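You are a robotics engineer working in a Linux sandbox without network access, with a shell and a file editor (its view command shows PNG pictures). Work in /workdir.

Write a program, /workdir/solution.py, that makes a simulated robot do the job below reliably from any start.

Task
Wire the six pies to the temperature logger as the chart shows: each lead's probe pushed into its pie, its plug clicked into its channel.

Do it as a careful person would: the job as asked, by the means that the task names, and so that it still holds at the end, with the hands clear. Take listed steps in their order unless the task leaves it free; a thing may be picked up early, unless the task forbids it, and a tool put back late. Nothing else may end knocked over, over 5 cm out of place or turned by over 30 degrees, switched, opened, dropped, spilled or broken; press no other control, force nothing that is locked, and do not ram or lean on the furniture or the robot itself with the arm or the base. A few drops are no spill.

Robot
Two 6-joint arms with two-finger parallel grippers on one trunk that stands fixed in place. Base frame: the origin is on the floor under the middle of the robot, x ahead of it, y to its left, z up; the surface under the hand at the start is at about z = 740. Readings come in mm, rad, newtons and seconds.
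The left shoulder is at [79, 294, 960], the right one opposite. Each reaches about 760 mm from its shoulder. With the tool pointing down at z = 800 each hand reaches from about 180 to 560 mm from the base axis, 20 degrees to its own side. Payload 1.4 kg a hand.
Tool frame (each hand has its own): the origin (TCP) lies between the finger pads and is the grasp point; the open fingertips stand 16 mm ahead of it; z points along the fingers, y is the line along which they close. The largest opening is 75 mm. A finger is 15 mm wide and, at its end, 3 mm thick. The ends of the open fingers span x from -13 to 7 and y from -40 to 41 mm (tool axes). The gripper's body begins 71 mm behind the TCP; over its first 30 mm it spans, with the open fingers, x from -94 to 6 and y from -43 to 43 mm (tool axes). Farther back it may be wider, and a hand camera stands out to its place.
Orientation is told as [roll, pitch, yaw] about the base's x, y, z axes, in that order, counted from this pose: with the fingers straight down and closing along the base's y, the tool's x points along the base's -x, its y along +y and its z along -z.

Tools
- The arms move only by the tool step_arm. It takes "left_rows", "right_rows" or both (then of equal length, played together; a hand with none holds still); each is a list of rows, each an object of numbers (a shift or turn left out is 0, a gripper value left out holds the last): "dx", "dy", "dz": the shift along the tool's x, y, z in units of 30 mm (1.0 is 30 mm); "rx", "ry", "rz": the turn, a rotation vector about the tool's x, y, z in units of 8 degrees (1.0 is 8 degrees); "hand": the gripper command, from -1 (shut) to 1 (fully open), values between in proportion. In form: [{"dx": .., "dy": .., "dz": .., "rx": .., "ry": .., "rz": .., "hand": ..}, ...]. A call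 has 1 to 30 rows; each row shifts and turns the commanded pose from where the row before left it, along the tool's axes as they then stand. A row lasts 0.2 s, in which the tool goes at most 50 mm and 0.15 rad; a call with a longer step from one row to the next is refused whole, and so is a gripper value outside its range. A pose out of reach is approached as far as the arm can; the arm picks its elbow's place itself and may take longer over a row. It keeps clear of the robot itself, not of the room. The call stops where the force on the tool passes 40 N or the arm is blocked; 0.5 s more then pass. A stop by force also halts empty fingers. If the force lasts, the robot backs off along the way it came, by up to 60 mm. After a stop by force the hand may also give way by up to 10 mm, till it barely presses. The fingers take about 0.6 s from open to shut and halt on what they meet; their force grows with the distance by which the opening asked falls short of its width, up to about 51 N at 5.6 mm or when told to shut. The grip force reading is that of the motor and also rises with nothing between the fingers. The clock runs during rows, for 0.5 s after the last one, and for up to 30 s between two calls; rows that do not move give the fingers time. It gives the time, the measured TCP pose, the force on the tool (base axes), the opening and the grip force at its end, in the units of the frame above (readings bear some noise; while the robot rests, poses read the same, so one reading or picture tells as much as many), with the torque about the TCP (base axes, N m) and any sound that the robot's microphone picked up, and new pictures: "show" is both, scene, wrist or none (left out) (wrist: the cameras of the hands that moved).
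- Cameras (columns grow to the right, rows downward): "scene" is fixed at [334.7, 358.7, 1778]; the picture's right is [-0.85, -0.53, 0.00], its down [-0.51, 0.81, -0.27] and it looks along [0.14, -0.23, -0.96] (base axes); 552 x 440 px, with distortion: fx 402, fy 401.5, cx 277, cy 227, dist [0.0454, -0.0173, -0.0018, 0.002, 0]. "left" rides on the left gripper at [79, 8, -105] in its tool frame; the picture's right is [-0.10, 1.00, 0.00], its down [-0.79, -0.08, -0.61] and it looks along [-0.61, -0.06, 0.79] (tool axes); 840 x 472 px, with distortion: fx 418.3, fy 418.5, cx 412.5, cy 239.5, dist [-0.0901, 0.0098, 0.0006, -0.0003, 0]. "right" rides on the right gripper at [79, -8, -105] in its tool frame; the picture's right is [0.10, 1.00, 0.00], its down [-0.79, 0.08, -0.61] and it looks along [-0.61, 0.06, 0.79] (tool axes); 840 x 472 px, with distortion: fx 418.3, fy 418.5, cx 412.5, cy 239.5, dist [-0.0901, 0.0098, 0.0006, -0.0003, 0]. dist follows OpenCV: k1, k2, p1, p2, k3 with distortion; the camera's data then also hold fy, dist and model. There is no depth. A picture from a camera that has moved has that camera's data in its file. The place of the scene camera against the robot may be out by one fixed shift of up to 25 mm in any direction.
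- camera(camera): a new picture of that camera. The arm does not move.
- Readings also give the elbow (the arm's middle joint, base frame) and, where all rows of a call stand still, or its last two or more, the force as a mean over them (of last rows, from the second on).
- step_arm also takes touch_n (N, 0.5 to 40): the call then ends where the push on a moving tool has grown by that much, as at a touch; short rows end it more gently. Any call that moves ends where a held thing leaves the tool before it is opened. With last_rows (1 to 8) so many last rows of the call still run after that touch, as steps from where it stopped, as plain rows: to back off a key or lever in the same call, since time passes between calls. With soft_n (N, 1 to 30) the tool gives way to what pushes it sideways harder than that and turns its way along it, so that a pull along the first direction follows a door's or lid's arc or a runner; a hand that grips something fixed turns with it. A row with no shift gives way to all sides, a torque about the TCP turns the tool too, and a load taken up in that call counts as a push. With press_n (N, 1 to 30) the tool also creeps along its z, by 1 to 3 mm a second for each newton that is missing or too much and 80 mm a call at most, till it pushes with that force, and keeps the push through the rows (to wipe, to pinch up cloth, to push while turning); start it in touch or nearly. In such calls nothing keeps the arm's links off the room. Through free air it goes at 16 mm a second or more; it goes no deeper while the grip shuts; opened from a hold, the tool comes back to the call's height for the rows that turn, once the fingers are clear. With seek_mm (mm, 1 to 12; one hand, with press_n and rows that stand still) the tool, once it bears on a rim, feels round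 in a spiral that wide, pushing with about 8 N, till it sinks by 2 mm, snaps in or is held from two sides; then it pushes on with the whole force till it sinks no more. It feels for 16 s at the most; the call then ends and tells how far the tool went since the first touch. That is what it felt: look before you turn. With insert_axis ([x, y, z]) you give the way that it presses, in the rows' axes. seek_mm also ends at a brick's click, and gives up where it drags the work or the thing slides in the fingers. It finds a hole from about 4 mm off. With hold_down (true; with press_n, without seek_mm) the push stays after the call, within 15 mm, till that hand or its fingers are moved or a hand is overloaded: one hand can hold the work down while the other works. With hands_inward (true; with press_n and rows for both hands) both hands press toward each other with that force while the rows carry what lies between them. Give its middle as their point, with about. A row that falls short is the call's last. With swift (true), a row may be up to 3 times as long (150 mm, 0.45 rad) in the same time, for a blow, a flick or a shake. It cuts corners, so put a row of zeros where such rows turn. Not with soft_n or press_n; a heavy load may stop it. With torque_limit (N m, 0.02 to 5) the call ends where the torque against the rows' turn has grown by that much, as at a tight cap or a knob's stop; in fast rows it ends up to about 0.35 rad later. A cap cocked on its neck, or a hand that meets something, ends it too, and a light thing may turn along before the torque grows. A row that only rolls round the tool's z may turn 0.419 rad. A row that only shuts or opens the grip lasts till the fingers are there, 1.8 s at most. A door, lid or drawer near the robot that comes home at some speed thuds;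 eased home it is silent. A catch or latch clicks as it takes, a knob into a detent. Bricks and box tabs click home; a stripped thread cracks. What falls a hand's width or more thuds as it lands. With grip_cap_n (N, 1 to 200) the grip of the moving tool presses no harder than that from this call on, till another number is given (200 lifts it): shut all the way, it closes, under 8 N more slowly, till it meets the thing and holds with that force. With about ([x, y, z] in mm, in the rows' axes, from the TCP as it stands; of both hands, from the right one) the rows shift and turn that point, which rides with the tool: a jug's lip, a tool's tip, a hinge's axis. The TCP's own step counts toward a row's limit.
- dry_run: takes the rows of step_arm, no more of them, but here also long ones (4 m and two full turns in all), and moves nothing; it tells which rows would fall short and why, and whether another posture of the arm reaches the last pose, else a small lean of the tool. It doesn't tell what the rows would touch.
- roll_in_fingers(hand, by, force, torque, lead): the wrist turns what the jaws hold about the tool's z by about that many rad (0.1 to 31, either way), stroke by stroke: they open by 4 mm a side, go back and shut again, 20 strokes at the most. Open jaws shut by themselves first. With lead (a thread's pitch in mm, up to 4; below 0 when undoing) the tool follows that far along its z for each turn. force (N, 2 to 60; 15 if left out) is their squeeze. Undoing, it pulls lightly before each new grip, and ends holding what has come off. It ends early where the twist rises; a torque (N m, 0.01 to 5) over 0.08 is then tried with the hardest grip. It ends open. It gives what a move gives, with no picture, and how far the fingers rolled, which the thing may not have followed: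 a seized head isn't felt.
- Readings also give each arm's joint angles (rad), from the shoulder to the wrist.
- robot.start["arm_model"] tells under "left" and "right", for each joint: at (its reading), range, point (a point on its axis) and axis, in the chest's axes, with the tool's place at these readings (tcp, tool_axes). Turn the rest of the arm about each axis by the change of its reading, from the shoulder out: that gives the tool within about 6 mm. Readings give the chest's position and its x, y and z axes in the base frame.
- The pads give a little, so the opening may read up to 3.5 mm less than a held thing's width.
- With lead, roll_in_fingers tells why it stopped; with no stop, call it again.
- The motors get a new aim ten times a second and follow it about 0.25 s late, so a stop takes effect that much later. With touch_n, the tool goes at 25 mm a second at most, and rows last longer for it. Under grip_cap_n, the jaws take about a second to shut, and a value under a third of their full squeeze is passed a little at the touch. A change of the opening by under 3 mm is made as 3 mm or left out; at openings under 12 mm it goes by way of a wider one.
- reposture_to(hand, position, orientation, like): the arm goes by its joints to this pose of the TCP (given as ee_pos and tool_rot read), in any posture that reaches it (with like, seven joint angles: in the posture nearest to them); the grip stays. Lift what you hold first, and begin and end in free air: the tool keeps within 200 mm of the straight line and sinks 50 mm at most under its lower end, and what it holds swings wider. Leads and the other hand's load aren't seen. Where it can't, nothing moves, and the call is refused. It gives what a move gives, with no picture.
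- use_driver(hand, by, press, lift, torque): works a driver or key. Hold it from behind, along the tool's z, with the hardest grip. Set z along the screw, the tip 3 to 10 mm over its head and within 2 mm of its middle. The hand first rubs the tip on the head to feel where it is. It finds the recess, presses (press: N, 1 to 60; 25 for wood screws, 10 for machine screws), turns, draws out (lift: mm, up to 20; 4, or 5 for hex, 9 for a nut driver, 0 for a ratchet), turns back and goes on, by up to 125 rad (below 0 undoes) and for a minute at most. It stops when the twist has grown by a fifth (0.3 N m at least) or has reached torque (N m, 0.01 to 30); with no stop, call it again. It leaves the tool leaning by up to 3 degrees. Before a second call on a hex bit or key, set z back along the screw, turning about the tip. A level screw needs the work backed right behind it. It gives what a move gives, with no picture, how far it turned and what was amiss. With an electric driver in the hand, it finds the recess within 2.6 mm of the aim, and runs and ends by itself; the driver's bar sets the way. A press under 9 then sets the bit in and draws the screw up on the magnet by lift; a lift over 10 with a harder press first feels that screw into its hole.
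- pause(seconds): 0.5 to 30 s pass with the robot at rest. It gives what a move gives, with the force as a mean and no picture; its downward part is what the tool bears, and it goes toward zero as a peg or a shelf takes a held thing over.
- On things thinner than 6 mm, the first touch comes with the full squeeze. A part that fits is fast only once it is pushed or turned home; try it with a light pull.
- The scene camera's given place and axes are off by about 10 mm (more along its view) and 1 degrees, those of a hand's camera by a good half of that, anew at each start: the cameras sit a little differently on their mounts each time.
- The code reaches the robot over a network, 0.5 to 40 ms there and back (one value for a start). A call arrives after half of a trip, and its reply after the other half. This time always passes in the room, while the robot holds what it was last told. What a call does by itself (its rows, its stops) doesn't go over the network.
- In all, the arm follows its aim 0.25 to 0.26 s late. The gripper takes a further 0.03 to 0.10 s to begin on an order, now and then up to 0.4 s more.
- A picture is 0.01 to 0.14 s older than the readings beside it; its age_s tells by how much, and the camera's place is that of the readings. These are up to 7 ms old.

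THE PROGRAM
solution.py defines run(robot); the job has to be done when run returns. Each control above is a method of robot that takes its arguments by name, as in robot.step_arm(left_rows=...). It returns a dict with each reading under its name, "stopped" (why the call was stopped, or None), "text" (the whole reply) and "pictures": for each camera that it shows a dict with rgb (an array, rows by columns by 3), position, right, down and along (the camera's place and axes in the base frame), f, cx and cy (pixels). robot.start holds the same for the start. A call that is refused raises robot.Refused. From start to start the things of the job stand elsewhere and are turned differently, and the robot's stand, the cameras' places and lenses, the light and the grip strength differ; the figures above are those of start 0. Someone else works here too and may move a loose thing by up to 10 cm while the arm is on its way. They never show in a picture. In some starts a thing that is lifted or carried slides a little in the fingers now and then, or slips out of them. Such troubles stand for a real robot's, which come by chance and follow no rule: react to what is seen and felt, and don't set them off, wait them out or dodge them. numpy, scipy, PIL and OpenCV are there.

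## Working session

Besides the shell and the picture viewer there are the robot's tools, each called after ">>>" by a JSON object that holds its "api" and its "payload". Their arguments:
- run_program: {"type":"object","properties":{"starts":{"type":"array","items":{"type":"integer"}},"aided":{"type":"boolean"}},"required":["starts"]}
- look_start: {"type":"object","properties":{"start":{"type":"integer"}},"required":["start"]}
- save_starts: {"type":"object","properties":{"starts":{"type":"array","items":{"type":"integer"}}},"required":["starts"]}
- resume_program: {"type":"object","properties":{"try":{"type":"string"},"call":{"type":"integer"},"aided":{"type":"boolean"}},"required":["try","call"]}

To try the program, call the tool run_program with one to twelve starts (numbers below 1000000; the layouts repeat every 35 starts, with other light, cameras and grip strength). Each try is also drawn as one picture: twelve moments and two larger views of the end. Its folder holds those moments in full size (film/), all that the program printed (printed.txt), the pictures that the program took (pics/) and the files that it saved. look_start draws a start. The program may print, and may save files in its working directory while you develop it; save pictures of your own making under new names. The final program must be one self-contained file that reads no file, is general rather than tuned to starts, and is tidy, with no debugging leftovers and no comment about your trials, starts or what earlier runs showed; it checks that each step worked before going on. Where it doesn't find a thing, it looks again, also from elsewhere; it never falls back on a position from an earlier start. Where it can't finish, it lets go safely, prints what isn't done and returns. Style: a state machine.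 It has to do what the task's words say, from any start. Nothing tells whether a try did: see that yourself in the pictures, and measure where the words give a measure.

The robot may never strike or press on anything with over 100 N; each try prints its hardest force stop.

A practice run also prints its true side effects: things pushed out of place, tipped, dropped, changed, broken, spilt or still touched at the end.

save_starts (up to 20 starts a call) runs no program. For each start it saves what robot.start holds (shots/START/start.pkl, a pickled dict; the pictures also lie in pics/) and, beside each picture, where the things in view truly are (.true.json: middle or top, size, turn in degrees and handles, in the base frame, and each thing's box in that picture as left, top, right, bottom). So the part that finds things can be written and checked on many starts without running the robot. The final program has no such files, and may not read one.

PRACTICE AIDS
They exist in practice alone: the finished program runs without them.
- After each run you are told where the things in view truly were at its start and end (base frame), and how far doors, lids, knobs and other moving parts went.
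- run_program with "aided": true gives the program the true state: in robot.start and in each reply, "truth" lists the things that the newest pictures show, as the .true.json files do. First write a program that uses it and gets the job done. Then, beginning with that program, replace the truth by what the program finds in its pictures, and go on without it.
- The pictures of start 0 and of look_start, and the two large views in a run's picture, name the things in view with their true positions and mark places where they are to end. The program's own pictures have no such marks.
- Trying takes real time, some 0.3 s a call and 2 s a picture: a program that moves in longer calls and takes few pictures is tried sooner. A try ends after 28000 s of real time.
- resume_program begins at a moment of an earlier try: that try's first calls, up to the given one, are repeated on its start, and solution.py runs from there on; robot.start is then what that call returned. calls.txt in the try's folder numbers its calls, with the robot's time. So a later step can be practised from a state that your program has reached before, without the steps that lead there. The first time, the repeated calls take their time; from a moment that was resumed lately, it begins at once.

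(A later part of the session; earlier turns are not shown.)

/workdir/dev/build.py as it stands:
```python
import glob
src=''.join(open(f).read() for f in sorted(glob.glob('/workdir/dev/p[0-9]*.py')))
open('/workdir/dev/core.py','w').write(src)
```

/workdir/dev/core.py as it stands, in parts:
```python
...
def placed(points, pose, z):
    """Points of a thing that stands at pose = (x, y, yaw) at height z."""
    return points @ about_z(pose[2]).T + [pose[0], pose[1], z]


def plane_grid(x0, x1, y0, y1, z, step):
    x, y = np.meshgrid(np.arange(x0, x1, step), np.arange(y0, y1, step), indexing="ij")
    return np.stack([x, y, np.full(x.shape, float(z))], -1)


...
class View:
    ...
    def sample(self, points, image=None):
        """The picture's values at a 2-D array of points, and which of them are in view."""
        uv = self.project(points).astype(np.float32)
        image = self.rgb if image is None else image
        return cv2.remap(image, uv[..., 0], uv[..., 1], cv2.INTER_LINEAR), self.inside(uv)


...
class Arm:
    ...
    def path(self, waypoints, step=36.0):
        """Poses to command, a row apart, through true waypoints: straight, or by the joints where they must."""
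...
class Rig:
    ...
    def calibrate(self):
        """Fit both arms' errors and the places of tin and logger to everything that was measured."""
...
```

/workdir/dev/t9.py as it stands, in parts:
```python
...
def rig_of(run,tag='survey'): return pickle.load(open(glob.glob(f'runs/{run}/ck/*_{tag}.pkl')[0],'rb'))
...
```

```bash
cd /workdir; cat dev/p3_ends.py; cat dev/p4_survey.py; cat dev/harness.py; cat solution.py
```

```text
# ---------------------------------------------------------------- the leads' ends in pictures

# Logarithms of red/green and blue/green, less those of the table's wood.
TINTS = {"wood": (0, 0), "crust": (.3, -.35), "grey": (-.17, .36), "red": (.85, .3), "green": (-.9, -.13),
         "blue": (-.6, 1.0), "purple": (.4, 1.35)}
BODY_RADIUS = 5.75
BODY_LENGTH = {"plug": 27.0, "probe": 34.0}
PIN_LENGTH = {"plug": 15.0, "probe": 32.0}
PIN_RADIUS = {"plug": 1.8, "probe": 1.5}
AXIS_Z = TABLE_Z + BODY_RADIUS           # height of the axis of an end that lies on the table


def wood_colour(rgb):
    pixels = rgb[::4, ::4].reshape(-1, 3) + 1.0
    red, blue = np.log(pixels[:, [0, 2]] / pixels[:, [1]]).T
    wood = (red > .05) & (red < .5) & (blue < -.3) & (blue > -.8) & (pixels[:, 1] > 45)
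    return np.median(pixels[wood], 0) if wood.sum() > 500 else None


def ramp(x):
    return np.clip(x + .5, 0, 1)


def hand_parts(width):
    """Corners of the convex parts of a gripper in its tool frame: both fingers and the body."""
    finger = np.array([[6, 0, 16], [6, 3.5, 16], [-4, 0, 16], [-4, 3.5, 16], [6, 0, -75], [6, 31, -55],
                       [6, 31, -75], [-80, 0, -58], [-70, 34, -50], [-60, 34, -75]]) + [0, width / 2, 0]
    body = np.array(list(itertools.product((-94, 0), (-60, 60), (-57, -100))))
    return [finger, finger * [1, -1, 1], body]


def hand_mask(view):
    """Where a picture shows the camera's own gripper."""
    p, R = view.arm.camera_mount
    mask = np.zeros(view.rgb.shape[:2], np.uint8)
    for corners in hand_parts(view.width):
        cv2.fillConvexPoly(mask, cv2.convexHull(np.int32(np.round(view.pixels((corners - p) @ R)))), 1)
    return mask


class End:
    """A probe or plug: the middle of its body's front face, and the direction in which its pin points."""

    def __init__(self, kind, front, axis):
        self.kind, self.front, self.axis = kind, front, axis

    def along(self, distance):
        return self.front + np.multiply.outer(distance, self.axis)

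    @property
    def tip(self):
        return self.along(PIN_LENGTH[self.kind])

    @property
    def middle(self):
        return self.along(-BODY_LENGTH[self.kind] / 2)

    @property
    def rear(self):
        return self.along(-BODY_LENGTH[self.kind])

    def carried(self, p, R):
        """This end, given in the frame (p, R), in the base frame."""
        return End(self.kind, p + turn(R, self.front), turn(R, self.axis))

    def strip(self, view, along, across):
        """Points beside the axis, as a camera sees it."""
        points = self.along(along)
        return points + np.asarray(across)[..., None] * unit(np.cross(points - view.pos, self.axis))


def outline_of(kind):
    """Rows of: along, across, radius by which it bulges along, outward along and across, weight."""
    length, pin, r = BODY_LENGTH[kind], PIN_LENGTH[kind], BODY_RADIUS
    half = [(s, r, 0, 0, 1, 1) for s in np.linspace(2.5 - length, -2, 9)]
    half += [(0, t, np.sqrt((r - .3) ** 2 - t * t), 1, .2, 1.5) for t in (2.8, 3.5, 4.2)]
    half += [(-length, t, -np.sqrt((r - .3) ** 2 - t * t), -1, .2, 1.5) for t in (4.3, 4.8)]
    half += [(-length - s, 3.7 - .105 * s, 0, 0, 1, 1) for s in (4.5, 6.5, 8.5)]
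    half += [(s, PIN_RADIUS[kind], 0, 0, 1, .7) for s in np.linspace(5, pin - 4, 5)] + [(pin - .3, .3, 0, 1, 0, .5)]
    return np.vstack([half, np.array(half) * [1, -1, 1, 1, -1, 1]])


class Sight:
    """A view in which ends of one colour are sought.

    An end is sought among those that place(x) gives for stacks of parameters x, scaled to about a mm."""

    def __init__(self, view, colour):
        self.view = view
        self.image = cv2.GaussianBlur(view.rgb.astype(np.float32), (0, 0), .7)
        ratio = np.log((self.image + 3) / np.float32(view.wood + 3))
        tint = ratio[..., [0, 2]] - ratio[..., [1]]
        distance = {name: norm(tint - np.float32(centre)) for name, centre in TINTS.items()}

        def share(*names):
            nearest = lambda inside: np.min([d for name, d in distance.items() if (name in names) == inside], 0)
            return ramp((nearest(False) - nearest(True)) / .3)

        self.grey, self.wood = share("grey"), share("wood", "crust")
        brightness = cv2.morphologyEx(ratio.mean(-1), cv2.MORPH_OPEN, ring_kernel(0, 3.2))
        if colour == "white":
            self.own = self.grey * ramp((brightness + .05) / .3)
        elif colour == "black":
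            self.own = share("grey", "wood") * ramp((tint[..., 1] - .07) / .12) * ramp(-(brightness + .35) / .3)
        else:
            self.own = share(colour)
        self.shown = 1 - np.float32(hand_mask(view))

    def outline(self, end):
        """Points of the outline of a stack of ends, their outward directions, and their weights where in view."""
        along, across, bulge, out_along, out_across, weight = outline_of(end.kind).T
        axis = end.axis[:, None]
        points = end.front[:, None] + along[:, None] * axis
        sight = unit(points - self.view.pos)
        sideways = np.cross(sight, axis)
        sine = np.maximum(norm(sideways), .35)[..., None]
        points = points + (bulge[:, None] * np.sqrt(1 - np.minimum(sine, 1) ** 2) * axis + across[:, None] * sideways) / sine
        shown, seen = self.view.sample(points, self.shown)
        return points, (out_along[:, None] * axis + out_across[:, None] * sideways) / sine, weight * shown * seen

    def quality(self, end, gap=1.0):
        """How well the picture shows the outlines of a stack of ends, from 0 to 1, and the share of them in view."""
        points, outward, weight = self.outline(end)
        table = outline_of(end.kind)
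        layers = np.dstack([self.image, self.own])
        inner, outer = (self.view.sample(points + sign * gap * outward, layers)[0] for sign in (-1, 1))
        edge = np.tanh(3 * norm(inner[..., :3] - outer[..., :3]) / (norm(inner[..., :3] + outer[..., :3]) / 2 + 40))
        painted = .5 * edge * (.3 + .7 * inner[..., 3]) + .5 * (inner[..., 3] - outer[..., 3])
        value = np.where(table[:, 0] <= 0, painted, edge)
        seen = weight.sum(1) / table[:, 5].sum()
        return np.sum(value * weight, 1) / table[:, 5].sum() / (.7 * seen + .3), seen

    def search(self, place, spans):
        """The best parameters on a grid of unit steps, and their quality."""
        trials = np.array(list(itertools.product(*[np.arange(-n, n + 1.0) for n in spans])))
        scores = self.quality(place(trials))[0] - .03 * np.sum((trials / np.maximum(spans, 1)) ** 2, 1)
        return trials[scores.argmax()], scores.max()

    def refine(self, place, x, spread):
        """Parameters near x that put the outline on the picture's edges; spread is how far from 0 they may be."""
        for reach in (1.4, 1.0, .8):
            points, outward, weight = (part[0] for part in self.outline(place(x[None])))
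            steps = np.linspace(-reach, reach, 15)
            profile = self.view.sample(points[:, None] + steps[:, None] * outward[:, None], self.image)[0]
            slope = norm(np.gradient(profile, steps, axis=1)) ** 4 + 1e-3
            edges = self.view.project(points + (slope @ steps / slope.sum(1))[:, None] * outward)
            normals = self.view.project(points + outward) - self.view.project(points)
            normals *= (np.sqrt(weight) * np.minimum(slope.max(1) ** .25 / 30, 1) / .15 / norm(normals) ** 2)[:, None]

            def misfit(x):
                r = np.sum((self.view.project(self.outline(place(x[None]))[0][0]) - edges) * normals, 1)
                return np.r_[r / (1 + r * r / 4) ** .25, x / spread]

            x = least_squares(lambda dx: misfit(x + dx), np.zeros(len(x)), diff_step=None, max_nfev=6).x + x
        return x

    def steel(self, end, first, last):
        """How much greyer than its sides a stretch of the axis ahead of the body is; NaN if it is hidden."""
        points = end.strip(self.view, np.arange(first, last)[:, None], [[-4.5, -1, 0, 1, 4.5]])
        shown, seen = self.view.sample(points, self.shown)
        seen = (seen & (shown > .5)).all(1)
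        grey = self.view.sample(points, self.grey)[0][seen]
        return np.mean(grey[:, 1:4].max(1) - grey[:, [0, 4]].min(1)) if seen.mean() > .5 else np.nan


def single(ends):
    return End(ends.kind, ends.front[0], ends.axis[0])


def level_end(kind, middle, yaw):
    """Placing of an end that lies level: along, across, and turned in steps of 4 degrees."""
    def place(x):
        axis = about_z(yaw + 4 * x[:, 2])[..., 0]
        return End(kind, middle + x[:, :2] @ about_z(yaw).T[:2] + axis * BODY_LENGTH[kind] / 2, axis)
    return place


def lying_ends(sight, middle, half, z=AXIS_Z):
    """The ends that lie level in a patch, the clearest first."""
    grid = plane_grid(middle[0] - half[0], middle[0] + half[0], middle[1] - half[1], middle[1] + half[1], z, 1.5)
    own, seen = sight.view.sample(grid, sight.own * sight.shown)
    offsets = 1.5 * np.stack(np.mgrid[-11:12, -11:12], -1)
    yaws, responses = np.arange(0, 180, 12), []
    for yaw in yaws:
        along, across = np.abs(np.moveaxis(offsets @ about_z(yaw)[:2, :2], -1, 0))
        inner, outer = (along < 14) & (across < 4.5), (along < 14) & (across > 8) & (across < 12)
        responses.append(cv2.filter2D(own * seen, -1, inner / inner.sum() - 1.2 * outer / outer.sum()))
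    best = np.max(responses, 0)
    peaks = np.argwhere((best == cv2.dilate(best, ring_kernel(0, 6))) & (best > .38))
    ends = []
    for i, j in sorted(peaks, key=lambda ij: -best[tuple(ij)])[:7]:
        yaw = yaws[np.argmax([response[i, j] for response in responses])]
        fits = []
        for kind, flip in itertools.product(BODY_LENGTH, (0, 180)):
            place = level_end(kind, grid[i, j], yaw + flip)
            x, quality = sight.search(place, (6, 3, 3))
            end = single(place(x[None]))
            pin, needle = sight.steel(end, 5, 12), sight.steel(end, 20, 29)
            evidence = .15 * np.nan_to_num(pin) + .25 * np.nan_to_num(needle - .3) * (1 if kind == "probe" else -1)
            fits.append((quality + evidence, place, x, np.isfinite(pin + needle)))
        fits.sort(key=lambda fit: -fit[0])
        score, place, x, in_view = fits[0]
        if score > .4:
            stack = place(sight.refine(place, x, np.full(3, 9.0))[None])
            end = single(stack)
            end.quality, end.seen = (value[0] for value in sight.quality(stack))
            end.score, end.lead = score, score - fits[1][0]
            end.sure = in_view and end.seen > .7 and end.lead > .08
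            ends.append(end)
    ends.sort(key=lambda end: -end.score)
    return [end for k, end in enumerate(ends) if all(norm(end.middle - other.middle) > 9 for other in ends[:k])]


# ---------------------------------------------------------------- survey

def home_pose(arm):
    return np.array([270.0, arm.side * 350, 950]), leaning(0, 0)


def go_home(rig, *arms, **options):
    rig.drive({arm: arm.path([home_pose(arm)]) for arm in arms or rig.arms}, **options)


def nearest_in_reach(arm, p, R, toward):
    """The first pose with some room to the joints' limits on the way from (p, R) to another pose."""
    share = np.linspace(0, 1, 11)[:, None]
    ps, Rs = p + share * (toward[0] - p), R @ rot(share * rotvec(R.T @ toward[1]))
    good = arm.reading_for(ps, Rs)[3] > .04
    k = np.argmax(good) if good.any() else -1
    return ps[k], Rs[k]


def viewpoint(arm, target, distance, yaw, tilt, ahead=0.0):
    """A pose near the one whose camera sees target from this far, some degrees above its fingertips."""
    R = leaning(yaw, tilt)
    camera = arm.mount[0]
    sight = about_y(ahead) @ unit(FINGERTIP * [1, 0, 1] - camera)
    p = target - R @ (camera + distance * sight)
    radial = heading(target - arm.base)
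    easy = arm.base * [1, 1, 0] + about_z(radial) @ [340, 0, min(p[2], 930)]
    return nearest_in_reach(arm, p, R, (easy, leaning(radial, max(tilt, 15))))


def measure_hands(rig):
    """Find where each camera sits by its fingertips, seen against the table at several openings."""
    for shift, opening in ((0, 75), (25, 45), (50, 75), (-25, 45), (75, 60), (-50, 75), (100, 45)):
        arms = [arm for arm in rig.arms if len(arm.fingertips) < 6]
        if not arms:
            return
        poses = {arm: (home_pose(arm)[0] + [abs(shift) + 30, arm.side * shift, -30], leaning(0, 0)) for arm in arms}
        rig.drive({arm: arm.path([pose]) for arm, pose in poses.items()}, opening)
        for arm in arms:
            arm.measure_fingertips(arm.look())
    if min(len(arm.fingertips) for arm in rig.arms) < 3:
        raise Trouble("the fingertips are not seen")


def holes_from_here(arm, kind, middle, half, adjust=lambda view: None):
    """Places of the holes seen with the fingers open and shut, which hide different parts of the picture."""
    z = PIE_Z if kind == "pie" else SOCKET_Z
    found = []
    for opening in (0, FULL_OPENING) if arm.width < 30 else (FULL_OPENING, 0):
        if abs(arm.width - opening) > 5:
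            arm.stay(opening=opening)
        view = arm.look()
        adjust(view)
        pixels = find_holes(view, kind, middle, half)
        for point in view.on_plane(pixels, z) if len(pixels) else []:
            if all(norm(point - other) > 4 for other in found):
                found.append(point)
        yield np.reshape(found, (-1, 3))


def pattern_pose(model, found, middle, reach, tolerance):
    """(x, y, yaw) of a pattern of six holes if all of them are among those found."""
    pairs = match_pattern(model + np.r_[middle[:2], 0], found, reach, .45, tolerance)
    if len(pairs) < 6:
        return None
    points = found[[pairs[k] for k in range(6)]]
    centre = points.mean(0)
    factor = np.vdot(model @ [1, 1j, 0], (points - centre) @ [1, 1j, 0]) / np.sum(model ** 2)
    return np.r_[centre[:2], np.degrees(np.angle(factor))] if abs(abs(factor) - 1) < .17 else None


def find_tin(rig):
    for x, y in ((340, 30), (270, 30), (410, 30), (340, 120), (340, -60), (420, 120), (260, -60)):
        arm = rig.left if y > 0 else rig.right
        if abs(rig.other(arm).pose[0][1]) < 280:
            go_home(rig, rig.other(arm))
        arm.move(viewpoint(arm, np.array([x, y, PIE_Z]), 320, 0, 0, ahead=3))
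        for found in holes_from_here(arm, "pie", (350, 30), (220, 300)):
            rig.tin = pattern_pose(PIE_GRID, found, (350, 30), 300, 10)
            if rig.tin is not None:
                return arm
    raise Trouble("the tin is not found")


def find_logger(rig, arm):
    rig.logger = rig.tin + [150, 0, 0]
    guess = np.r_[rig.logger[:2], PIE_Z]

    def adjust(view):
        pixels = find_holes(view, "pie", rig.tin, (130, 160))
        if len(pixels) >= 4:
            pairs = match_pattern(rig.holes[:6], view.on_plane(pixels, PIE_Z), 38, .15, 7)
            if len(pairs) >= 4:
                rig.fit_view(view, rig.holes[list(pairs)], pixels[list(pairs.values())])

    for dy, yaw, distance, ahead in ((0, -10, 290, -5), (30, -25, 270, 0), (-30, 0, 260, 4), (0, -35, 240, 6)):
        arm.move(viewpoint(arm, guess + [0, dy, 0], distance, arm.side * yaw, 0, ahead))
        for found in holes_from_here(arm, "socket", guess, (100, 200), adjust):
            pose = pattern_pose(SOCKET_ROW, found, guess, 130, 3.5)
            if pose is not None:
                rig.logger = pose
                return
    raise Trouble("the logger is not found")


def calibrate_arm(rig, arm):
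    """Look at tin and logger from postures like those of the work."""
    tin, logger = np.r_[rig.tin[:2], PIE_Z], np.r_[rig.logger[:2], SOCKET_Z]
    between = (2 * tin + logger) / 3
    radial = heading(between - arm.base)
    s = arm.side
    looks = [(between, 300, -s * 10, 0, 3), (between, 270, radial, 10, 5), (tin, 270, -s * 5, -12, 6),
             (tin, 260, radial - s * 40, 5, 8), (between + [0, s * 130, 0], 290, s * 10, 0, 0),
             (between, 270, -s * 85, 15, 8), (between, 280, radial - s * 25, 45, 16), (tin, 230, radial, 35, 10),
             (logger, 220, radial + s * 10, 35, 5), (between, 290, s * 15, 30, 12)]
    for number, look in enumerate(looks):
        arm.move(viewpoint(arm, *look), opening=0)
        view = arm.look()
        if len(rig.identify_holes(view, *((60, .18) if len(arm.sightings) < 2 else (25, .1)))) >= 4:
            arm.sightings.append(view)
            rig.calibrate()
    if len(arm.sightings) < 5:
        raise Trouble("the %s camera does not see enough of the holes" % arm.name)


def survey(rig):
    go_home(rig)
    measure_hands(rig)
    first = find_tin(rig)
    find_logger(rig, first)
    for arm in (first, rig.other(first)):
        calibrate_arm(rig, arm)
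        go_home(rig, arm)
# development only: logging proxy + checkpoints
import pickle, time, glob, os, json
import numpy as np
np.set_printoptions(precision=1,suppress=True,linewidth=200)
class Proxy:
    def __init__(s,robot):
        s.__dict__['r']=robot; s.start=robot.start; s.Refused=robot.Refused; s.n=0; s.t=robot.start['t']; s.last=robot.start; s.truth={}; s.npic=0
        s.note(robot.start)
    def note(s,o):
        for t in o.get('truth',[]): s.truth[t['name']]=t
    def __getstate__(s): return dict(n=s.n,t=s.t,truth=s.truth,npic=s.npic)
    def __setstate__(s,d): s.__dict__.update(d)
    def __getattr__(s,name):
        if name.startswith('_') or name=='r': raise AttributeError(name)
        def f(**k):
            o=getattr(s.r,name)(**k); s.n+=1; s.note(o)
            if 't' in o: s.t=o['t']; s.last=o
            with open('trace.txt','a') as fh:
                extra=[l for l in o['text'].split('\n') if not l.startswith(('left','right','chest','t:'))]
                kk={a:(len(b) if a.endswith('rows') else b) for a,b in k.items()}
                hs=[h for h in('left','right') if h+'_rows' in k]
                print(s.n,s.t,name,kk,*[f"{o[h+'_ee_pos']} F{o[h+'_force']} w{o[h+'_width']} g{o[h+'_gripper_force']}" for h in hs],*extra if name!='camera' else [],file=fh)
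            return o
        return f
ROBOT=None
def log(*a):
    with open('log.txt','a') as fh: print(f'[{ROBOT.n} {ROBOT.t:.0f}]',*a,file=fh)
def wrap(robot):
    global ROBOT; ROBOT=Proxy(robot); return ROBOT
def save(obj,tag):
    os.makedirs('ck',exist_ok=True)
    pickle.dump(obj,open(f'ck/{ROBOT.n}_{tag}.pkl','wb')); log('checkpoint',tag)
def load(path,robot):
    global ROBOT
    obj=pickle.load(open(glob.glob('/workdir/runs/'+path)[0],'rb'))
    p=obj.robot if hasattr(obj,'robot') else obj.rig.robot
    p.__dict__['r']=robot; p.start=robot.start; p.Refused=robot.Refused; p.last=robot.start; ROBOT=p
    return obj
def draw(view,ends,name=None,crop=None,sc=2,pts=()):
    import cv2, core
    im=(255*(view.rgb[...,::-1]/255.)**.7).astype(np.uint8)
    im=cv2.resize(im,None,fx=sc,fy=sc,interpolation=cv2.INTER_CUBIC)
    P=lambda p:tuple(np.round((view.project(p)+.5)*sc*8-4).astype(int).tolist())
    for e,col in zip(ends,[(0,255,255),(255,0,255),(255,255,0),(0,0,255)]*3):
        L=core.BODY_LENGTH[e.kind]
        for s,t in [(0,5.5),(0,-5.5),(-L,5.5),(-L,-5.5),(-L/2,5.5),(-L/2,-5.5),(0,0),(core.PIN_LENGTH[e.kind],0)]:
            cv2.circle(im,P(e.strip(view,np.array(float(s)),np.array(float(t)))),12,col,-1,cv2.LINE_AA,3)
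    for p in pts: cv2.circle(im,P(p),12,(0,255,0),-1,cv2.LINE_AA,3)
    if crop:
        c=(view.project(ends[0].front if len(ends) else pts[0])*sc).astype(int); h=crop*sc
        im=cv2.copyMakeBorder(im,h,h,h,h,0); c=np.clip(c,0,np.array(view.rgb.shape[1::-1])*sc); im=im[c[1]:c[1]+2*h,c[0]:c[0]+2*h]
    if name: os.makedirs('dbg',exist_ok=True); cv2.imwrite(f'dbg/{ROBOT.n:04d}_{name}.png',im)
    return im
import sys; sys.path.insert(0,'/workdir/dev')
from core import *
import harness as H, time, pickle
def extra(r): return [l for l in r['text'].split('\n') if not l.startswith(('left','right','chest','t:','stops so'))]
def run(robot):
    rig=H.load('010_start1/ck/*_pushed.pkl',robot)
    G,T=rig.arms
    b=np.radians(44.5); held=End('plug',np.array([6.0,0,26.3]),np.array([np.sin(b),0,np.cos(b)]))
    p0,R0=G.read_pose
    for f in (22,25,28,31,34):
        p,_=G.read_pose
        r=rig.drive({G:[G.pressing(p-UP*1,R0,-UP*f,p+R0@held.tip)]*3},contact=True); H.log(f,G.read_pose[0],G.force,extra(r))
        G.look()
        if r['stopped'] or 'click' in r['text']: break
    H.save(rig,'clicked')
    p,_=G.read_pose
    for f in (15,5,0,-3):
        p,_=G.read_pose
        r=rig.drive({G:[G.pressing(p,R0,-UP*f,p+R0@held.tip)]*3},contact=True); H.log(f,G.read_pose[0],G.force,extra(r))
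        G.look()
    G.stay(2,opening=22); G.look()
    p,R=G.pose
    G.move((p-R[:,2]*30+UP*10,R)); G.look()
    G.move((p-R[:,2]*100+UP*20,R)); G.look()
    H.save(rig,'free')
```

View /workdir/start0/pics/000_scene.png

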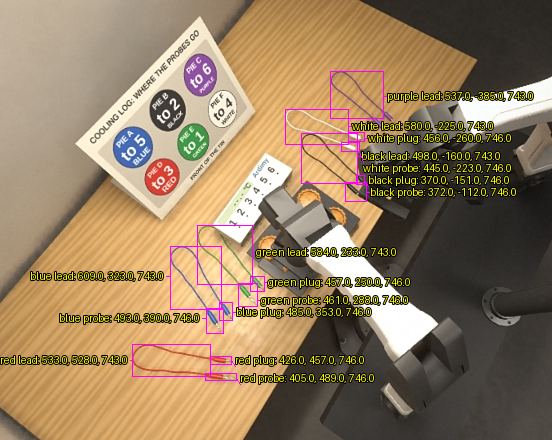

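```bash
cd /workdir; cat dev/t9.py dev/t10.py dev/mont.py; ls runs/005_start1/pics | head -80; ls runs/005_start1/ck runs/006_start1/ck runs/007_start1/ck runs/009_start1/ck runs/011_start1/ck; cat shots/0/pics/*scene*.true.json | head -c 2500
```

```text
import sys,pickle,json,glob; sys.path.insert(0,'dev')
from core import *
import harness as H
def pic(run,name):
    d=json.load(open(f'runs/{run}/pics/{name}.json')); d['rgb']=cv2.imread(f'runs/{run}/pics/{name}.png')[...,::-1].copy(); return d
def rig_of(run,tag='survey'): return pickle.load(open(glob.glob(f'runs/{run}/ck/*_{tag}.pkl')[0],'rb'))
if __name__=='__main__':
  ims=[]
  for run in('005_start0','005_start1'):
    rig=rig_of(run)
    for name,w in(('003_left',75),('007_right',45),('015_left',0)):
        v=View(pic(run,name)); v.arm=getattr(rig,name[4:]); v.width=w
        m=hand_mask(v,1); im=(255*(v.rgb[...,::-1]/255.)**.6).astype(np.uint8).copy()
        cs,_=cv2.findContours(m,cv2.RETR_LIST,cv2.CHAIN_APPROX_NONE); cv2.drawContours(im,cs,-1,(0,255,0),1); ims.append(im)
    print([ (wood_colour(cv2.imread(f)[...,::-1])).tolist() for f in sorted(glob.glob(f'runs/{run}/pics/*left.png'))])
  cv2.imwrite('tmp/m.png',np.hstack([np.vstack(ims[:3]),np.vstack(ims[3:])]))
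import sys,time; sys.path.insert(0,'dev')
from t9 import *
ims=[]
for run,names in(('005_start0',['003_left','004_right','007_right']),('005_start1',['003_left','004_right','007_right'])):
    rig=rig_of(run); rig.calibrate()
    for name in names:
        arm=getattr(rig,name[4:]); d=pic(run,name); v=View(d)
        q,_=arm.kin.solve(v.pos-v.R@arm.mount[1].T@arm.mount[0],v.R@arm.mount[1].T)
        arm.q=q; arm.wood=None; arm.width=45 if name[:3]=='007' else 75; v=arm.view(d); v.wood=wood_colour(v.rgb)
        for c in (('red','green','blue') if arm.side>0 else ('black','white','purple')):
            t=time.time()
            for e in lying_ends(Sight(v,c),(400,arm.side*300),(220,280)):
                print(run,name,c,e.kind,e.middle,heading(-e.axis).round(1),f'q{e.quality:.2f} s{e.score:.2f} lead{e.lead:.2f} seen{e.seen:.2f}',e.sure,round(time.time()-t,2))
import sys,cv2,numpy as np
# mont.py out cols scale files...
out,cols,sc=sys.argv[1],int(sys.argv[2]),float(sys.argv[3])
ims=[]
for f in sys.argv[4:]:
    crop=None
    if '@' in f: f,c=f.split('@'); crop=list(map(int,c.split(',')))
    im=cv2.imread(f)
    if crop: im=im[crop[1]:crop[3],crop[0]:crop[2]]
    im=cv2.resize(im,None,fx=sc,fy=sc,interpolation=cv2.INTER_AREA if sc<1 else cv2.INTER_CUBIC)
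    cv2.putText(im,f.split('/')[-1][:-4],(4,14),0,.5,(0,255,255),1)
    ims.append(im)
H=max(i.shape[0] for i in ims);W=max(i.shape[1] for i in ims)
ims=[cv2.copyMakeBorder(i,0,H-i.shape[0],0,W-i.shape[1],0) for i in ims]
while len(ims)%cols: ims.append(np.zeros_like(ims[0]))
cv2.imwrite(out,np.vstack([np.hstack(ims[i:i+cols]) for i in range(0,len(ims),cols)]))
000_left.json
000_left.png
000_right.json
000_right.png
000_scene.json
000_scene.png
003_left.json
003_left.png
004_right.json
004_right.png
006_left.json
006_left.png
007_right.json
007_right.png
010_left.json
010_left.png
011_right.json
011_right.png
013_left.json
013_left.png
015_left.json
015_left.png
019_left.json
019_left.png
021_left.json
021_left.png
023_left.json
023_left.png
025_left.json
025_left.png
028_left.json
028_left.png
030_left.json
030_left.png
032_left.json
032_left.png
035_left.json
035_left.png
037_left.json
037_left.png
040_left.json
040_left.png
042_left.json
042_left.png
044_left.json
044_left.png
046_left.json
046_left.png
049_left.json
049_left.png
053_right.json
053_right.png
055_right.json
055_right.png
057_right.json
057_right.png
060_right.json
060_right.png
062_right.json
062_right.png
065_right.json
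065_right.png
067_right.json
067_right.png
069_right.json
069_right.png
071_right.json
071_right.png
074_right.json
074_right.png
runs/005_start1/ck:
65_survey.pkl

runs/006_start1/ck:
94_met.pkl

runs/007_start1/ck:
115_piv.pkl

runs/009_start1/ck:
132_hover.pkl
148_pushed.pkl

runs/011_start1/ck:
170_clicked.pkl
{"time_s": 0.0, "things": [{"name": "red lead", "centre": [533.0, 528.0, 743.0], "corners": [[437.0, 504.0, 746.0], [448.0, 467.0, 746.0], [613.0, 542.0, 742.0], [604.0, 578.0, 742.0]], "top_z": 746.0, "box": [132, 344, 210, 376]}, {"name": "red probe", "centre": [405.0, 489.0, 746.0], "size": [12.0, 12.0, 76.0], "yaw": -65.0, "tilt": 90, "foot_top_z": [740.0, 752.0], "box": [205, 373, 236, 380]}, {"name": "red plug", "centre": [426.0, 457.0, 746.0], "size": [12.0, 12.0, 52.0], "yaw": -65.0, "tilt": 90, "foot_top_z": [740.0, 752.0], "box": [210, 356, 231, 364]}, {"name": "blue lead", "centre": [609.0, 323.0, 743.0], "corners": [[507.0, 344.0, 746.0], [681.0, 280.0, 742.0], [692.0, 314.0, 742.0], [527.0, 377.0, 746.0]], "top_z": 746.0, "box": [170, 246, 221, 309]}, {"name": "blue probe", "centre": [493.0, 390.0, 746.0], "size": [12.0, 12.0, 76.0], "yaw": -112.0, "tilt": 90, "foot_top_z": [740.0, 752.0], "box": [206, 308, 223, 333]}, {"name": "blue plug", "centre": [485.0, 353.0, 746.0], "size": [12.0, 12.0, 52.0], "yaw": -112.0, "tilt": 90, "foot_top_z": [740.0, 752.0], "box": [219, 302, 232, 320]}, {"name": "green lead", "centre": [584.0, 233.0, 743.0], "corners": [[480.0, 243.0, 746.0], [653.0, 191.0, 742.0], [666.0, 227.0, 742.0], [496.0, 279.0, 746.0]], "top_z": 746.0, "box": [197, 225, 252, 284]}, {"name": "green probe", "centre": [461.0, 288.0, 746.0], "size": [12.0, 12.0, 76.0], "yaw": -106.0, "tilt": 90, "foot_top_z": [740.0, 752.0], "box": [238, 283, 257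, 306]}, {"name": "green plug", "centre": [457.0, 250.0, 746.0], "size": [12.0, 12.0, 52.0], "yaw": -106.0, "tilt": 90, "foot_top_z": [740.0, 752.0], "box": [250, 276, 264, 291]}, {"name": "black lead", "centre": [498.0, -160.0, 743.0], "corners": [[393.0, -156.0, 746.0], [569.0, -198.0, 742.0], [580.0, -161.0, 742.0], [408.0, -120.0, 746.0]], "top_z": 746.0, "box": [301, 133, 357, 183]}, {"name": "black probe", "centre": [372.0, -112.0, 746.0], "size": [12.0, 12.0, 76.0], "yaw": -103.0, "tilt": 90, "foot_top_z": [740.0, 752.0], "box": [345, 182, 366, 201]}, {"name": "black plug", "centre": [370.0, -151.0, 746.0], "size": [12.0, 12.0, 52.0], "yaw": -103.0, "tilt": 90, "foot_top_z": [740.0, 752.0], "box": [356, 175, 364, 184]}, {"name": "white lead", "centre": [580.0, -225.0, 743.0], "corners": [[481.0, -218.0, 746.0], [480.0, -257.0, 746.0], [660.0, -237.0, 742.0], [657.0, -199.0, 742.0]], "top_z": 746.0, "box": [285, 109, 348, 144]}, {"name": "white probe", "centre": [445.0, -223.0, 746.0], "size":
```

```bash
cd /workdir; ls runs/006_start1 runs/006_start1/pics runs/006_start1/dbg runs/007_start1/pics runs/009_start1/pics runs/011_start1/pics 2>/dev/null | grep -v json | tr '\n' ' '; echo; cat runs/006_start1/trace.txt | cut -c1-220; cat runs/007_start1/trace.txt | cut -c1-220; ls runs/00[6-9]_start1/*.py
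```

```text
runs/006_start1: calls.txt ck film film.png log.txt pics printed.txt solution.py trace.txt  runs/006_start1/pics: 080_left.png 082_left.png 090_left.png 096_left.png 099_left.png 101_left.png 103_left.png 106_right.png 108_right.png 109_left.png  runs/007_start1/pics: 111_left.png 113_right.png 114_left.png 117_right.png 118_left.png 120_right.png 121_left.png 124_right.png 125_left.png 127_right.png 128_left.png 132_right.png 133_left.png  runs/009_start1/pics: 135_left.png 144_left.png 149_left.png 153_left.png 157_left.png 159_left.png 161_left.png 163_left.png 165_left.png 167_left.png 170_left.png 172_left.png  runs/011_start1/pics: 190_left.png 192_left.png 195_left.png 197_left.png 199_left.png 
66 68.3 step_arm {'left_rows': 5} [320.9, 269.0, 824.5] F[-3.4, 1.2, 1.2] w29.9 g0.1
67 69.0 step_arm {'left_rows': 1} [320.5, 268.5, 823.9] F[-0.1, 0.9, 0.0] w29.9 g0.1
68 69.0 camera {'camera': 'left'}
69 70.3 step_arm {'left_rows': 2} [322.1, 266.4, 774.4] F[0.2, 0.9, 0.5] w29.9 g0.0
70 70.3 camera {'camera': 'left'}
71 71.1 step_arm {'left_rows': 1} [321.9, 266.8, 765.5] F[3.5, -0.4, -1.4] w29.9 g0.1
72 72.0 step_arm {'left_rows': 2} [321.4, 266.7, 765.4] F[0.4, 0.1, 0.0] w29.9 g0.0
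73 72.7 step_arm {'left_rows': 1} [321.4, 266.9, 764.0] F[0.4, 0.5, 1.0] w29.9 g0.1
74 73.4 step_arm {'left_rows': 1} [321.6, 266.7, 762.0] F[-2.2, 0.8, 2.8] w29.9 g0.1
75 74.2 step_arm {'left_rows': 1} [322.2, 266.6, 760.3] F[-0.2, 1.0, 1.4] w29.9 g0.1
76 74.9 step_arm {'left_rows': 1} [320.8, 266.5, 757.5] F[-0.6, 0.5, 1.3] w29.9 g0.0
77 74.9 camera {'camera': 'left'}
78 75.6 step_arm {'left_rows': 1} [320.5, 266.7, 756.1] F[0.0, 0.0, 1.3] w29.9 g0.2
79 76.3 step_arm {'left_rows': 1} [321.1, 266.6, 755.1] F[-0.3, 0.8, 3.6] w29.9 g0.4
80 77.1 step_arm {'left_rows': 1} [321.1, 266.7, 754.9] F[-0.3, 0.6, 4.5] w29.9 g0.5
81 77.8 step_arm {'left_rows': 1} [321.1, 266.5, 754.7] F[-0.4, 1.1, 6.2] w30.2 g0.9
82 78.5 step_arm {'left_rows': 1} [316.9, 266.7, 757.4] F[0.2, 0.5, -1.6] w29.9 g0.0
83 78.5 camera {'camera': 'left'}
84 80.4 step_arm {'left_rows': 1, 'grip_cap_n': 15} [318.8, 266.1, 758.4] F[1.0, 0.5, -0.3] w11.2 g16.4
85 80.4 camera {'camera': 'left'}
86 81.5 step_arm {'left_rows': 2} [321.8, 267.5, 820.0] F[4.2, -1.1, -3.0] w11.2 g16.7
87 81.5 camera {'camera': 'left'}
88 83.6 step_arm {'left_rows': 8} [312.3, 176.9, 908.6] F[-2.1, 0.8, -2.0] w11.2 g17.0
89 83.6 camera {'camera': 'left'}
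90 88.0 step_arm {'right_rows': 19} [229.1, 99.2, 945.1] F[-1.5, -2.9, 1.4] w0.0 g42.3
91 88.0 camera {'camera': 'right'}
92 89.2 step_arm {'right_rows': 3} [278.6, 169.5, 916.8] F[-1.7, -2.2, 1.5] w0.0 g43.2
93 89.2 camera {'camera': 'right'}
94 89.2 camera {'camera': 'left'}
95 90.1 step_arm {'right_rows': 1} [297.1, 191.9, 905.5] F[-0.7, 0.4, 3.0] w0.0 g42.5
96 90.1 camera {'camera': 'right'}
97 90.1 camera {'camera': 'left'}
98 91.4 step_arm {'left_rows': 1, 'grip_cap_n': 5} [312.0, 177.2, 909.2] F[1.0, -0.5, -0.8] w11.2 g7.1
99 92.1 step_arm {'right_rows': 1} [294.3, 191.4, 897.2] F[-1.3, -3.1, 2.4] w0.0 g42.2
100 92.1 camera {'camera': 'right'}
101 92.1 camera {'camera': 'left'}
102 92.9 step_arm {'right_rows': 1} [295.4, 190.0, 896.3] F[1.2, 3.2, 1.1] w0.0 g42.5
103 92.9 camera {'camera': 'right'}
104 92.9 camera {'camera': 'left'}
105 93.7 step_arm {'right_rows': 1} [296.5, 188.6, 895.7] F[-1.7, 0.8, 1.8] w0.0 g42.5
106 93.7 camera {'camera': 'right'}
107 93.7 camera {'camera': 'left'}
108 94.5 step_arm {'right_rows': 1} [299.4, 185.5, 891.3] F[0.5, 3.1, 3.9] w0.0 g42.2
109 94.5 camera {'camera': 'right'}
110 94.5 camera {'camera': 'left'}
111 96.1 step_arm {'right_rows': 3} [278.7, 134.4, 864.6] F[0.8, 1.2, -0.3] w0.0 g41.8
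112 97.3 step_arm {'left_rows': 1, 'grip_cap_n': 200} [313.2, 175.5, 909.9] F[0.2, 0.5, -1.2] w10.4 g54.8
113 98.3 step_arm {'right_rows': 2} [299.8, 100.7, 883.2] F[0.0, 4.3, -2.3] w0.0 g42.6
114 98.3 camera {'camera': 'right'}
115 98.3 camera {'camera': 'left'}
runs/006_start1/solution.py
runs/007_start1/solution.py
runs/008_start1/solution.py
runs/009_start1/solution.py
```

```bash
cd /workdir; cat runs/006_start1/solution.py; cat runs/007_start1/solution.py; P=runs/006_start1/pics; Q=runs/007_start1/pics; R=runs/009_start1/pics; python3 dev/mont.py tmp/m.png 3 0.6 $P/080_left.png $P/082_left.png $P/099_left.png $P/101_left.png $P/106_right.png $P/108_right.png $Q/127_right.png $Q/128_left.png $Q/132_right.png $R/135_left.png $R/153_left.png runs/011_start1/pics/199_left.png
```

```text
import sys; sys.path.insert(0,'/workdir/dev')
from core import *
import harness as H, time
def see(arm):
    v=arm.look(); v.wood=wood_colour(v.rgb); return v
def run(robot):
    rig=H.load('005_start1/ck/*_survey.pkl',robot)
    G,T=rig.left,rig.right
    e=End('plug',np.array([300.6,281.4,745.5])+13*about_z(195.8)[:,0],about_z(195.8)[:,0])
    def grasp(e,h):
        R=leaning(heading(-e.axis),0)
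        return e.along(-17)-R@[-2,0,12]+UP*h,R
    G.move(grasp(e,60),opening=30)
    for h in (60,12):
        G.move(grasp(e,h))
        v=see(G)
        es=lying_ends(v,'green',e.middle,(30,30))
        H.log([(x.kind,x.middle,heading(-x.axis),x.score) for x in es],G.pose[0]-grasp(e,h)[0])
        e=es[0]
    G.move(grasp(e,4))
    G.stay(2)
    for k in range(8):
        G.move(grasp(e,2-2*k)); 
        H.log(k,G.pose[0]-grasp(e,0)[0],G.force)
        if k==3: see(G)
    G.move(grasp(e,-1)); see(G); H.log(G.pose[0]-grasp(e,0)[0],G.force)
    G.stay(1,opening=0,grip_cap_n=15); see(G)
    H.log(G.width)
    G.move(grasp(e,60)); see(G)
    R=rot(np.radians(-20)*about_z(-35)[:,0])@leaning(-35,20); p=np.array([300,190,900.])
    G.move((p,R)); see(G)
    b=np.radians(35); n=np.array([-np.cos(b),0,np.sin(b)]); z=np.array([0,1.,0]); RT=np.c_[n,np.cross(z,n),z]
    def pusher(beta,back=0,L=25,r=3):
        b=np.radians(beta); c=np.array([-2,0,10])+L*np.array([np.sin(b),0,np.cos(b)])-r*np.array([-np.cos(b),0,np.sin(b)])
        pg,Rg=G.pose
        return pg+Rg@(c-RT@[6,0,8+back]),Rg@RT
    H.log(R,pusher(115,80))
    T.move(pusher(115,120),opening=0); see(T)
    T.move(pusher(115,30)); see(T); see(G)
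    H.save(rig,'met')
import sys; sys.path.insert(0,'/workdir/dev')
from core import *
import harness as H, time
def see(arm):
    v=arm.look(); v.wood=wood_colour(v.rgb); return v
def run(robot):
    rig=H.load('006_start1/ck/*_met.pkl',robot)
    G,T=rig.left,rig.right
    b=np.radians(35); n=np.array([-np.cos(b),0,np.sin(b)]); z=np.array([0,1.,0]); RT=np.c_[n,np.cross(z,n),z]
    pg,Rg=G.pose
    def pusher(beta,back=0,L=24,r=3,up=0):
        b=np.radians(beta); c=np.array([-2,0,12])+L*np.array([np.sin(b),0,np.cos(b)])-r*np.array([-np.cos(b),0,np.sin(b)])
        return pg+Rg@(c-RT@[6-up,0,8+back]),Rg@RT
    T.move(pusher(115,0)); see(T); see(G)
    G.stay(1,opening=0,grip_cap_n=5)
    for beta in (90,70,50,35):
        T.move(pusher(beta)); see(T); see(G)
    T.move(pusher(50),pusher(50,40))
    G.stay(1,opening=0,grip_cap_n=200)
    T.move(pusher(50,60,up=50)); see(T); see(G)
    H.save(rig,'piv')
```

View /workdir/tmp/m.png

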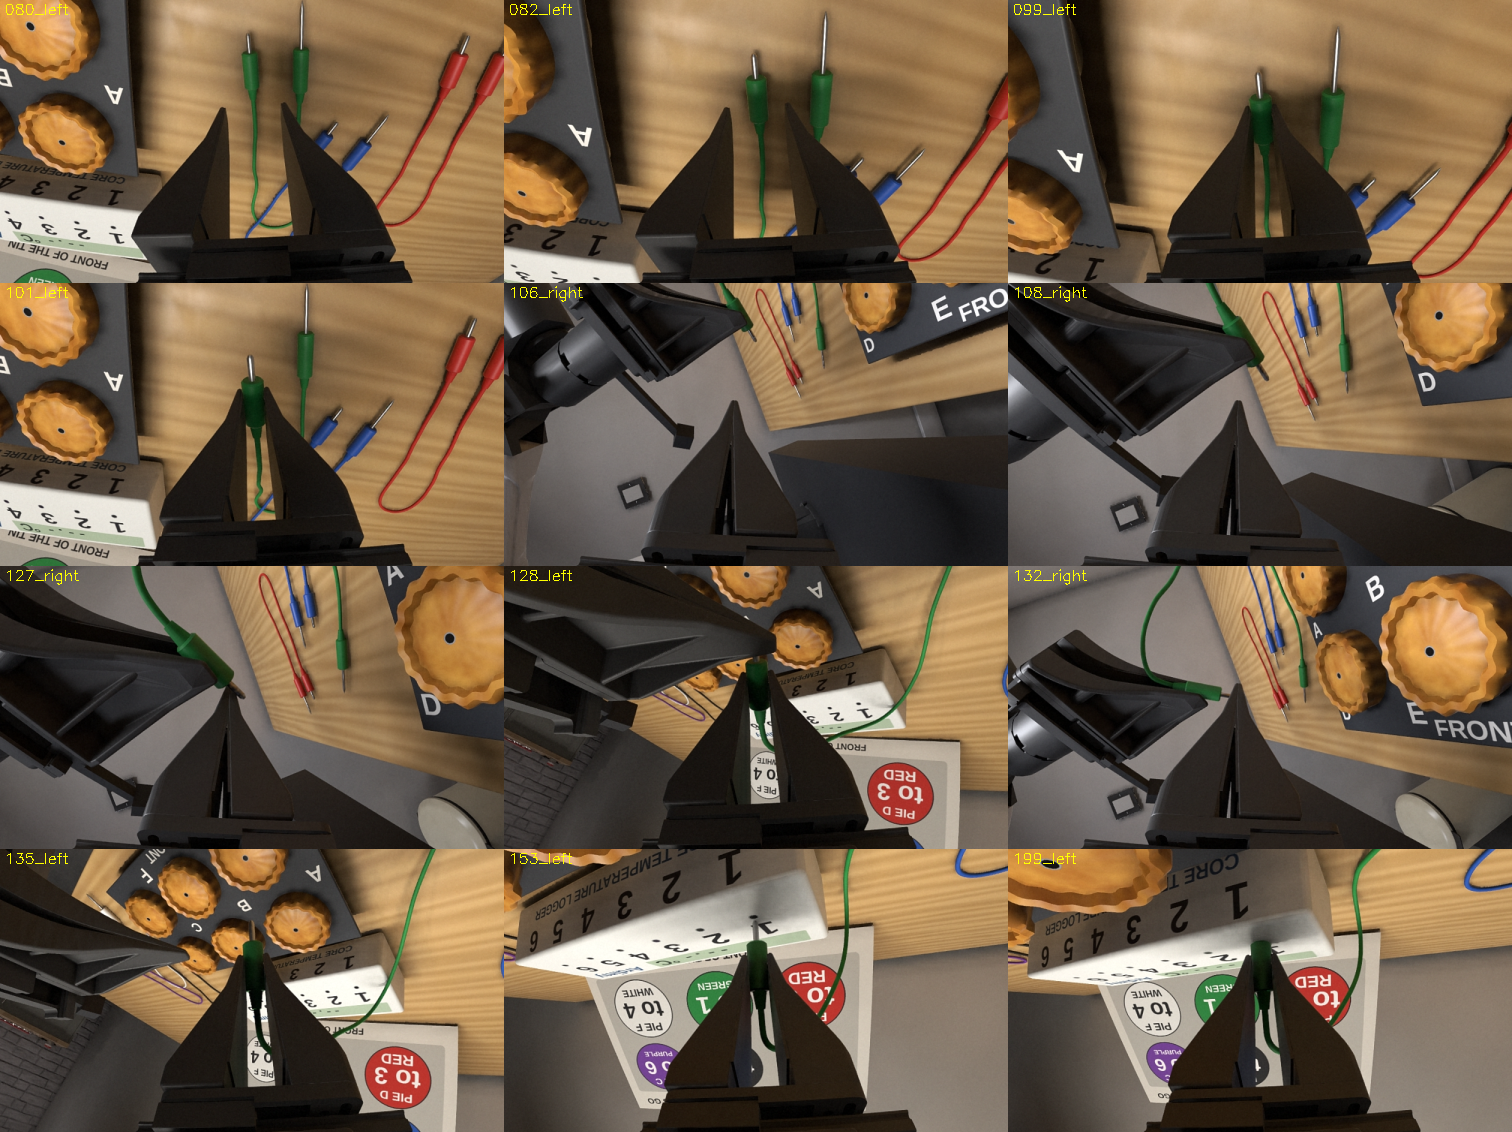

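```bash
cd /workdir; cat > dev/t17.py <<'E'
import sys; sys.path.insert(0,'dev')
from t9 import *
rig=rig_of('005_start1'); rig.calibrate(); print(rig.tin,rig.logger,[len(a.sightings) for a in rig.arms])
ims=[]
for v,pose,z in ((rig.left.sightings[0],rig.tin,780),(rig.right.sightings[1],rig.tin,780),(rig.left.sightings[1],rig.logger,795),(rig.right.sightings[-1],rig.logger,795)):
    g=plane_grid(-110,110,-170,170,0,.5)[::-1,::-1]
    im,_=v.sample(placed(g,pose,z)); im=(255*(im[...,::-1]/255.)**.6).astype(np.uint8).copy()
    for k in range(0,440,40): cv2.line(im,(0,k+20),(8,k+20),(0,255,0)); 
    for k in range(20,680,40): cv2.line(im,(k,0),(k,8),(0,255,0))
    cv2.line(im,(340,210),(340,230),(0,255,255)); cv2.line(im,(330,220),(350,220),(0,255,255))
    ims.append(im)
cv2.imwrite('tmp/m.png',np.vstack([np.hstack(ims[:2]),np.hstack(ims[2:])]))
E
python3 dev/build.py; python3 dev/t17.py; R=runs/009_start1/pics; python3 dev/mont.py tmp/n.png 2 1.6 $R/144_left.png@200,0,620,260 $R/149_left.png@200,0,620,260 $R/153_left.png@200,0,620,260 $R/161_left.png@200,0,620,260
```

```text
[318.2  69.2  -1.3] [461.4  84.4   1.6] [10, 10]Traceback (most recent call last):
  File "/workdir/dev/t17.py", line 7, in <module>
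    im,_=v.sample(placed(g,pose,z)); im=(255*(im[...,::-1]/255.)**.6).astype(np.uint8).copy()
         ~~~~~~~~^^^^^^^^^^^^^^^^^^
  File "/workdir/dev/core.py", line 227, in sample
    return cv2.remap(image, uv[..., 0], uv[..., 1], cv2.INTER_LINEAR), self.inside(uv)
           ~~~~~~~~~^^^^^^^^^^^^^^^^^^^^^^^^^^^^^^^^^^^^^^^^^^^^^^^^^
cv2.error: OpenCV(4.12.0) /io/opencv/modules/imgproc/src/imgwarp.cpp:694: error: (-215:Assertion failed) !ssize.empty() in function 'remapBilinear'
```

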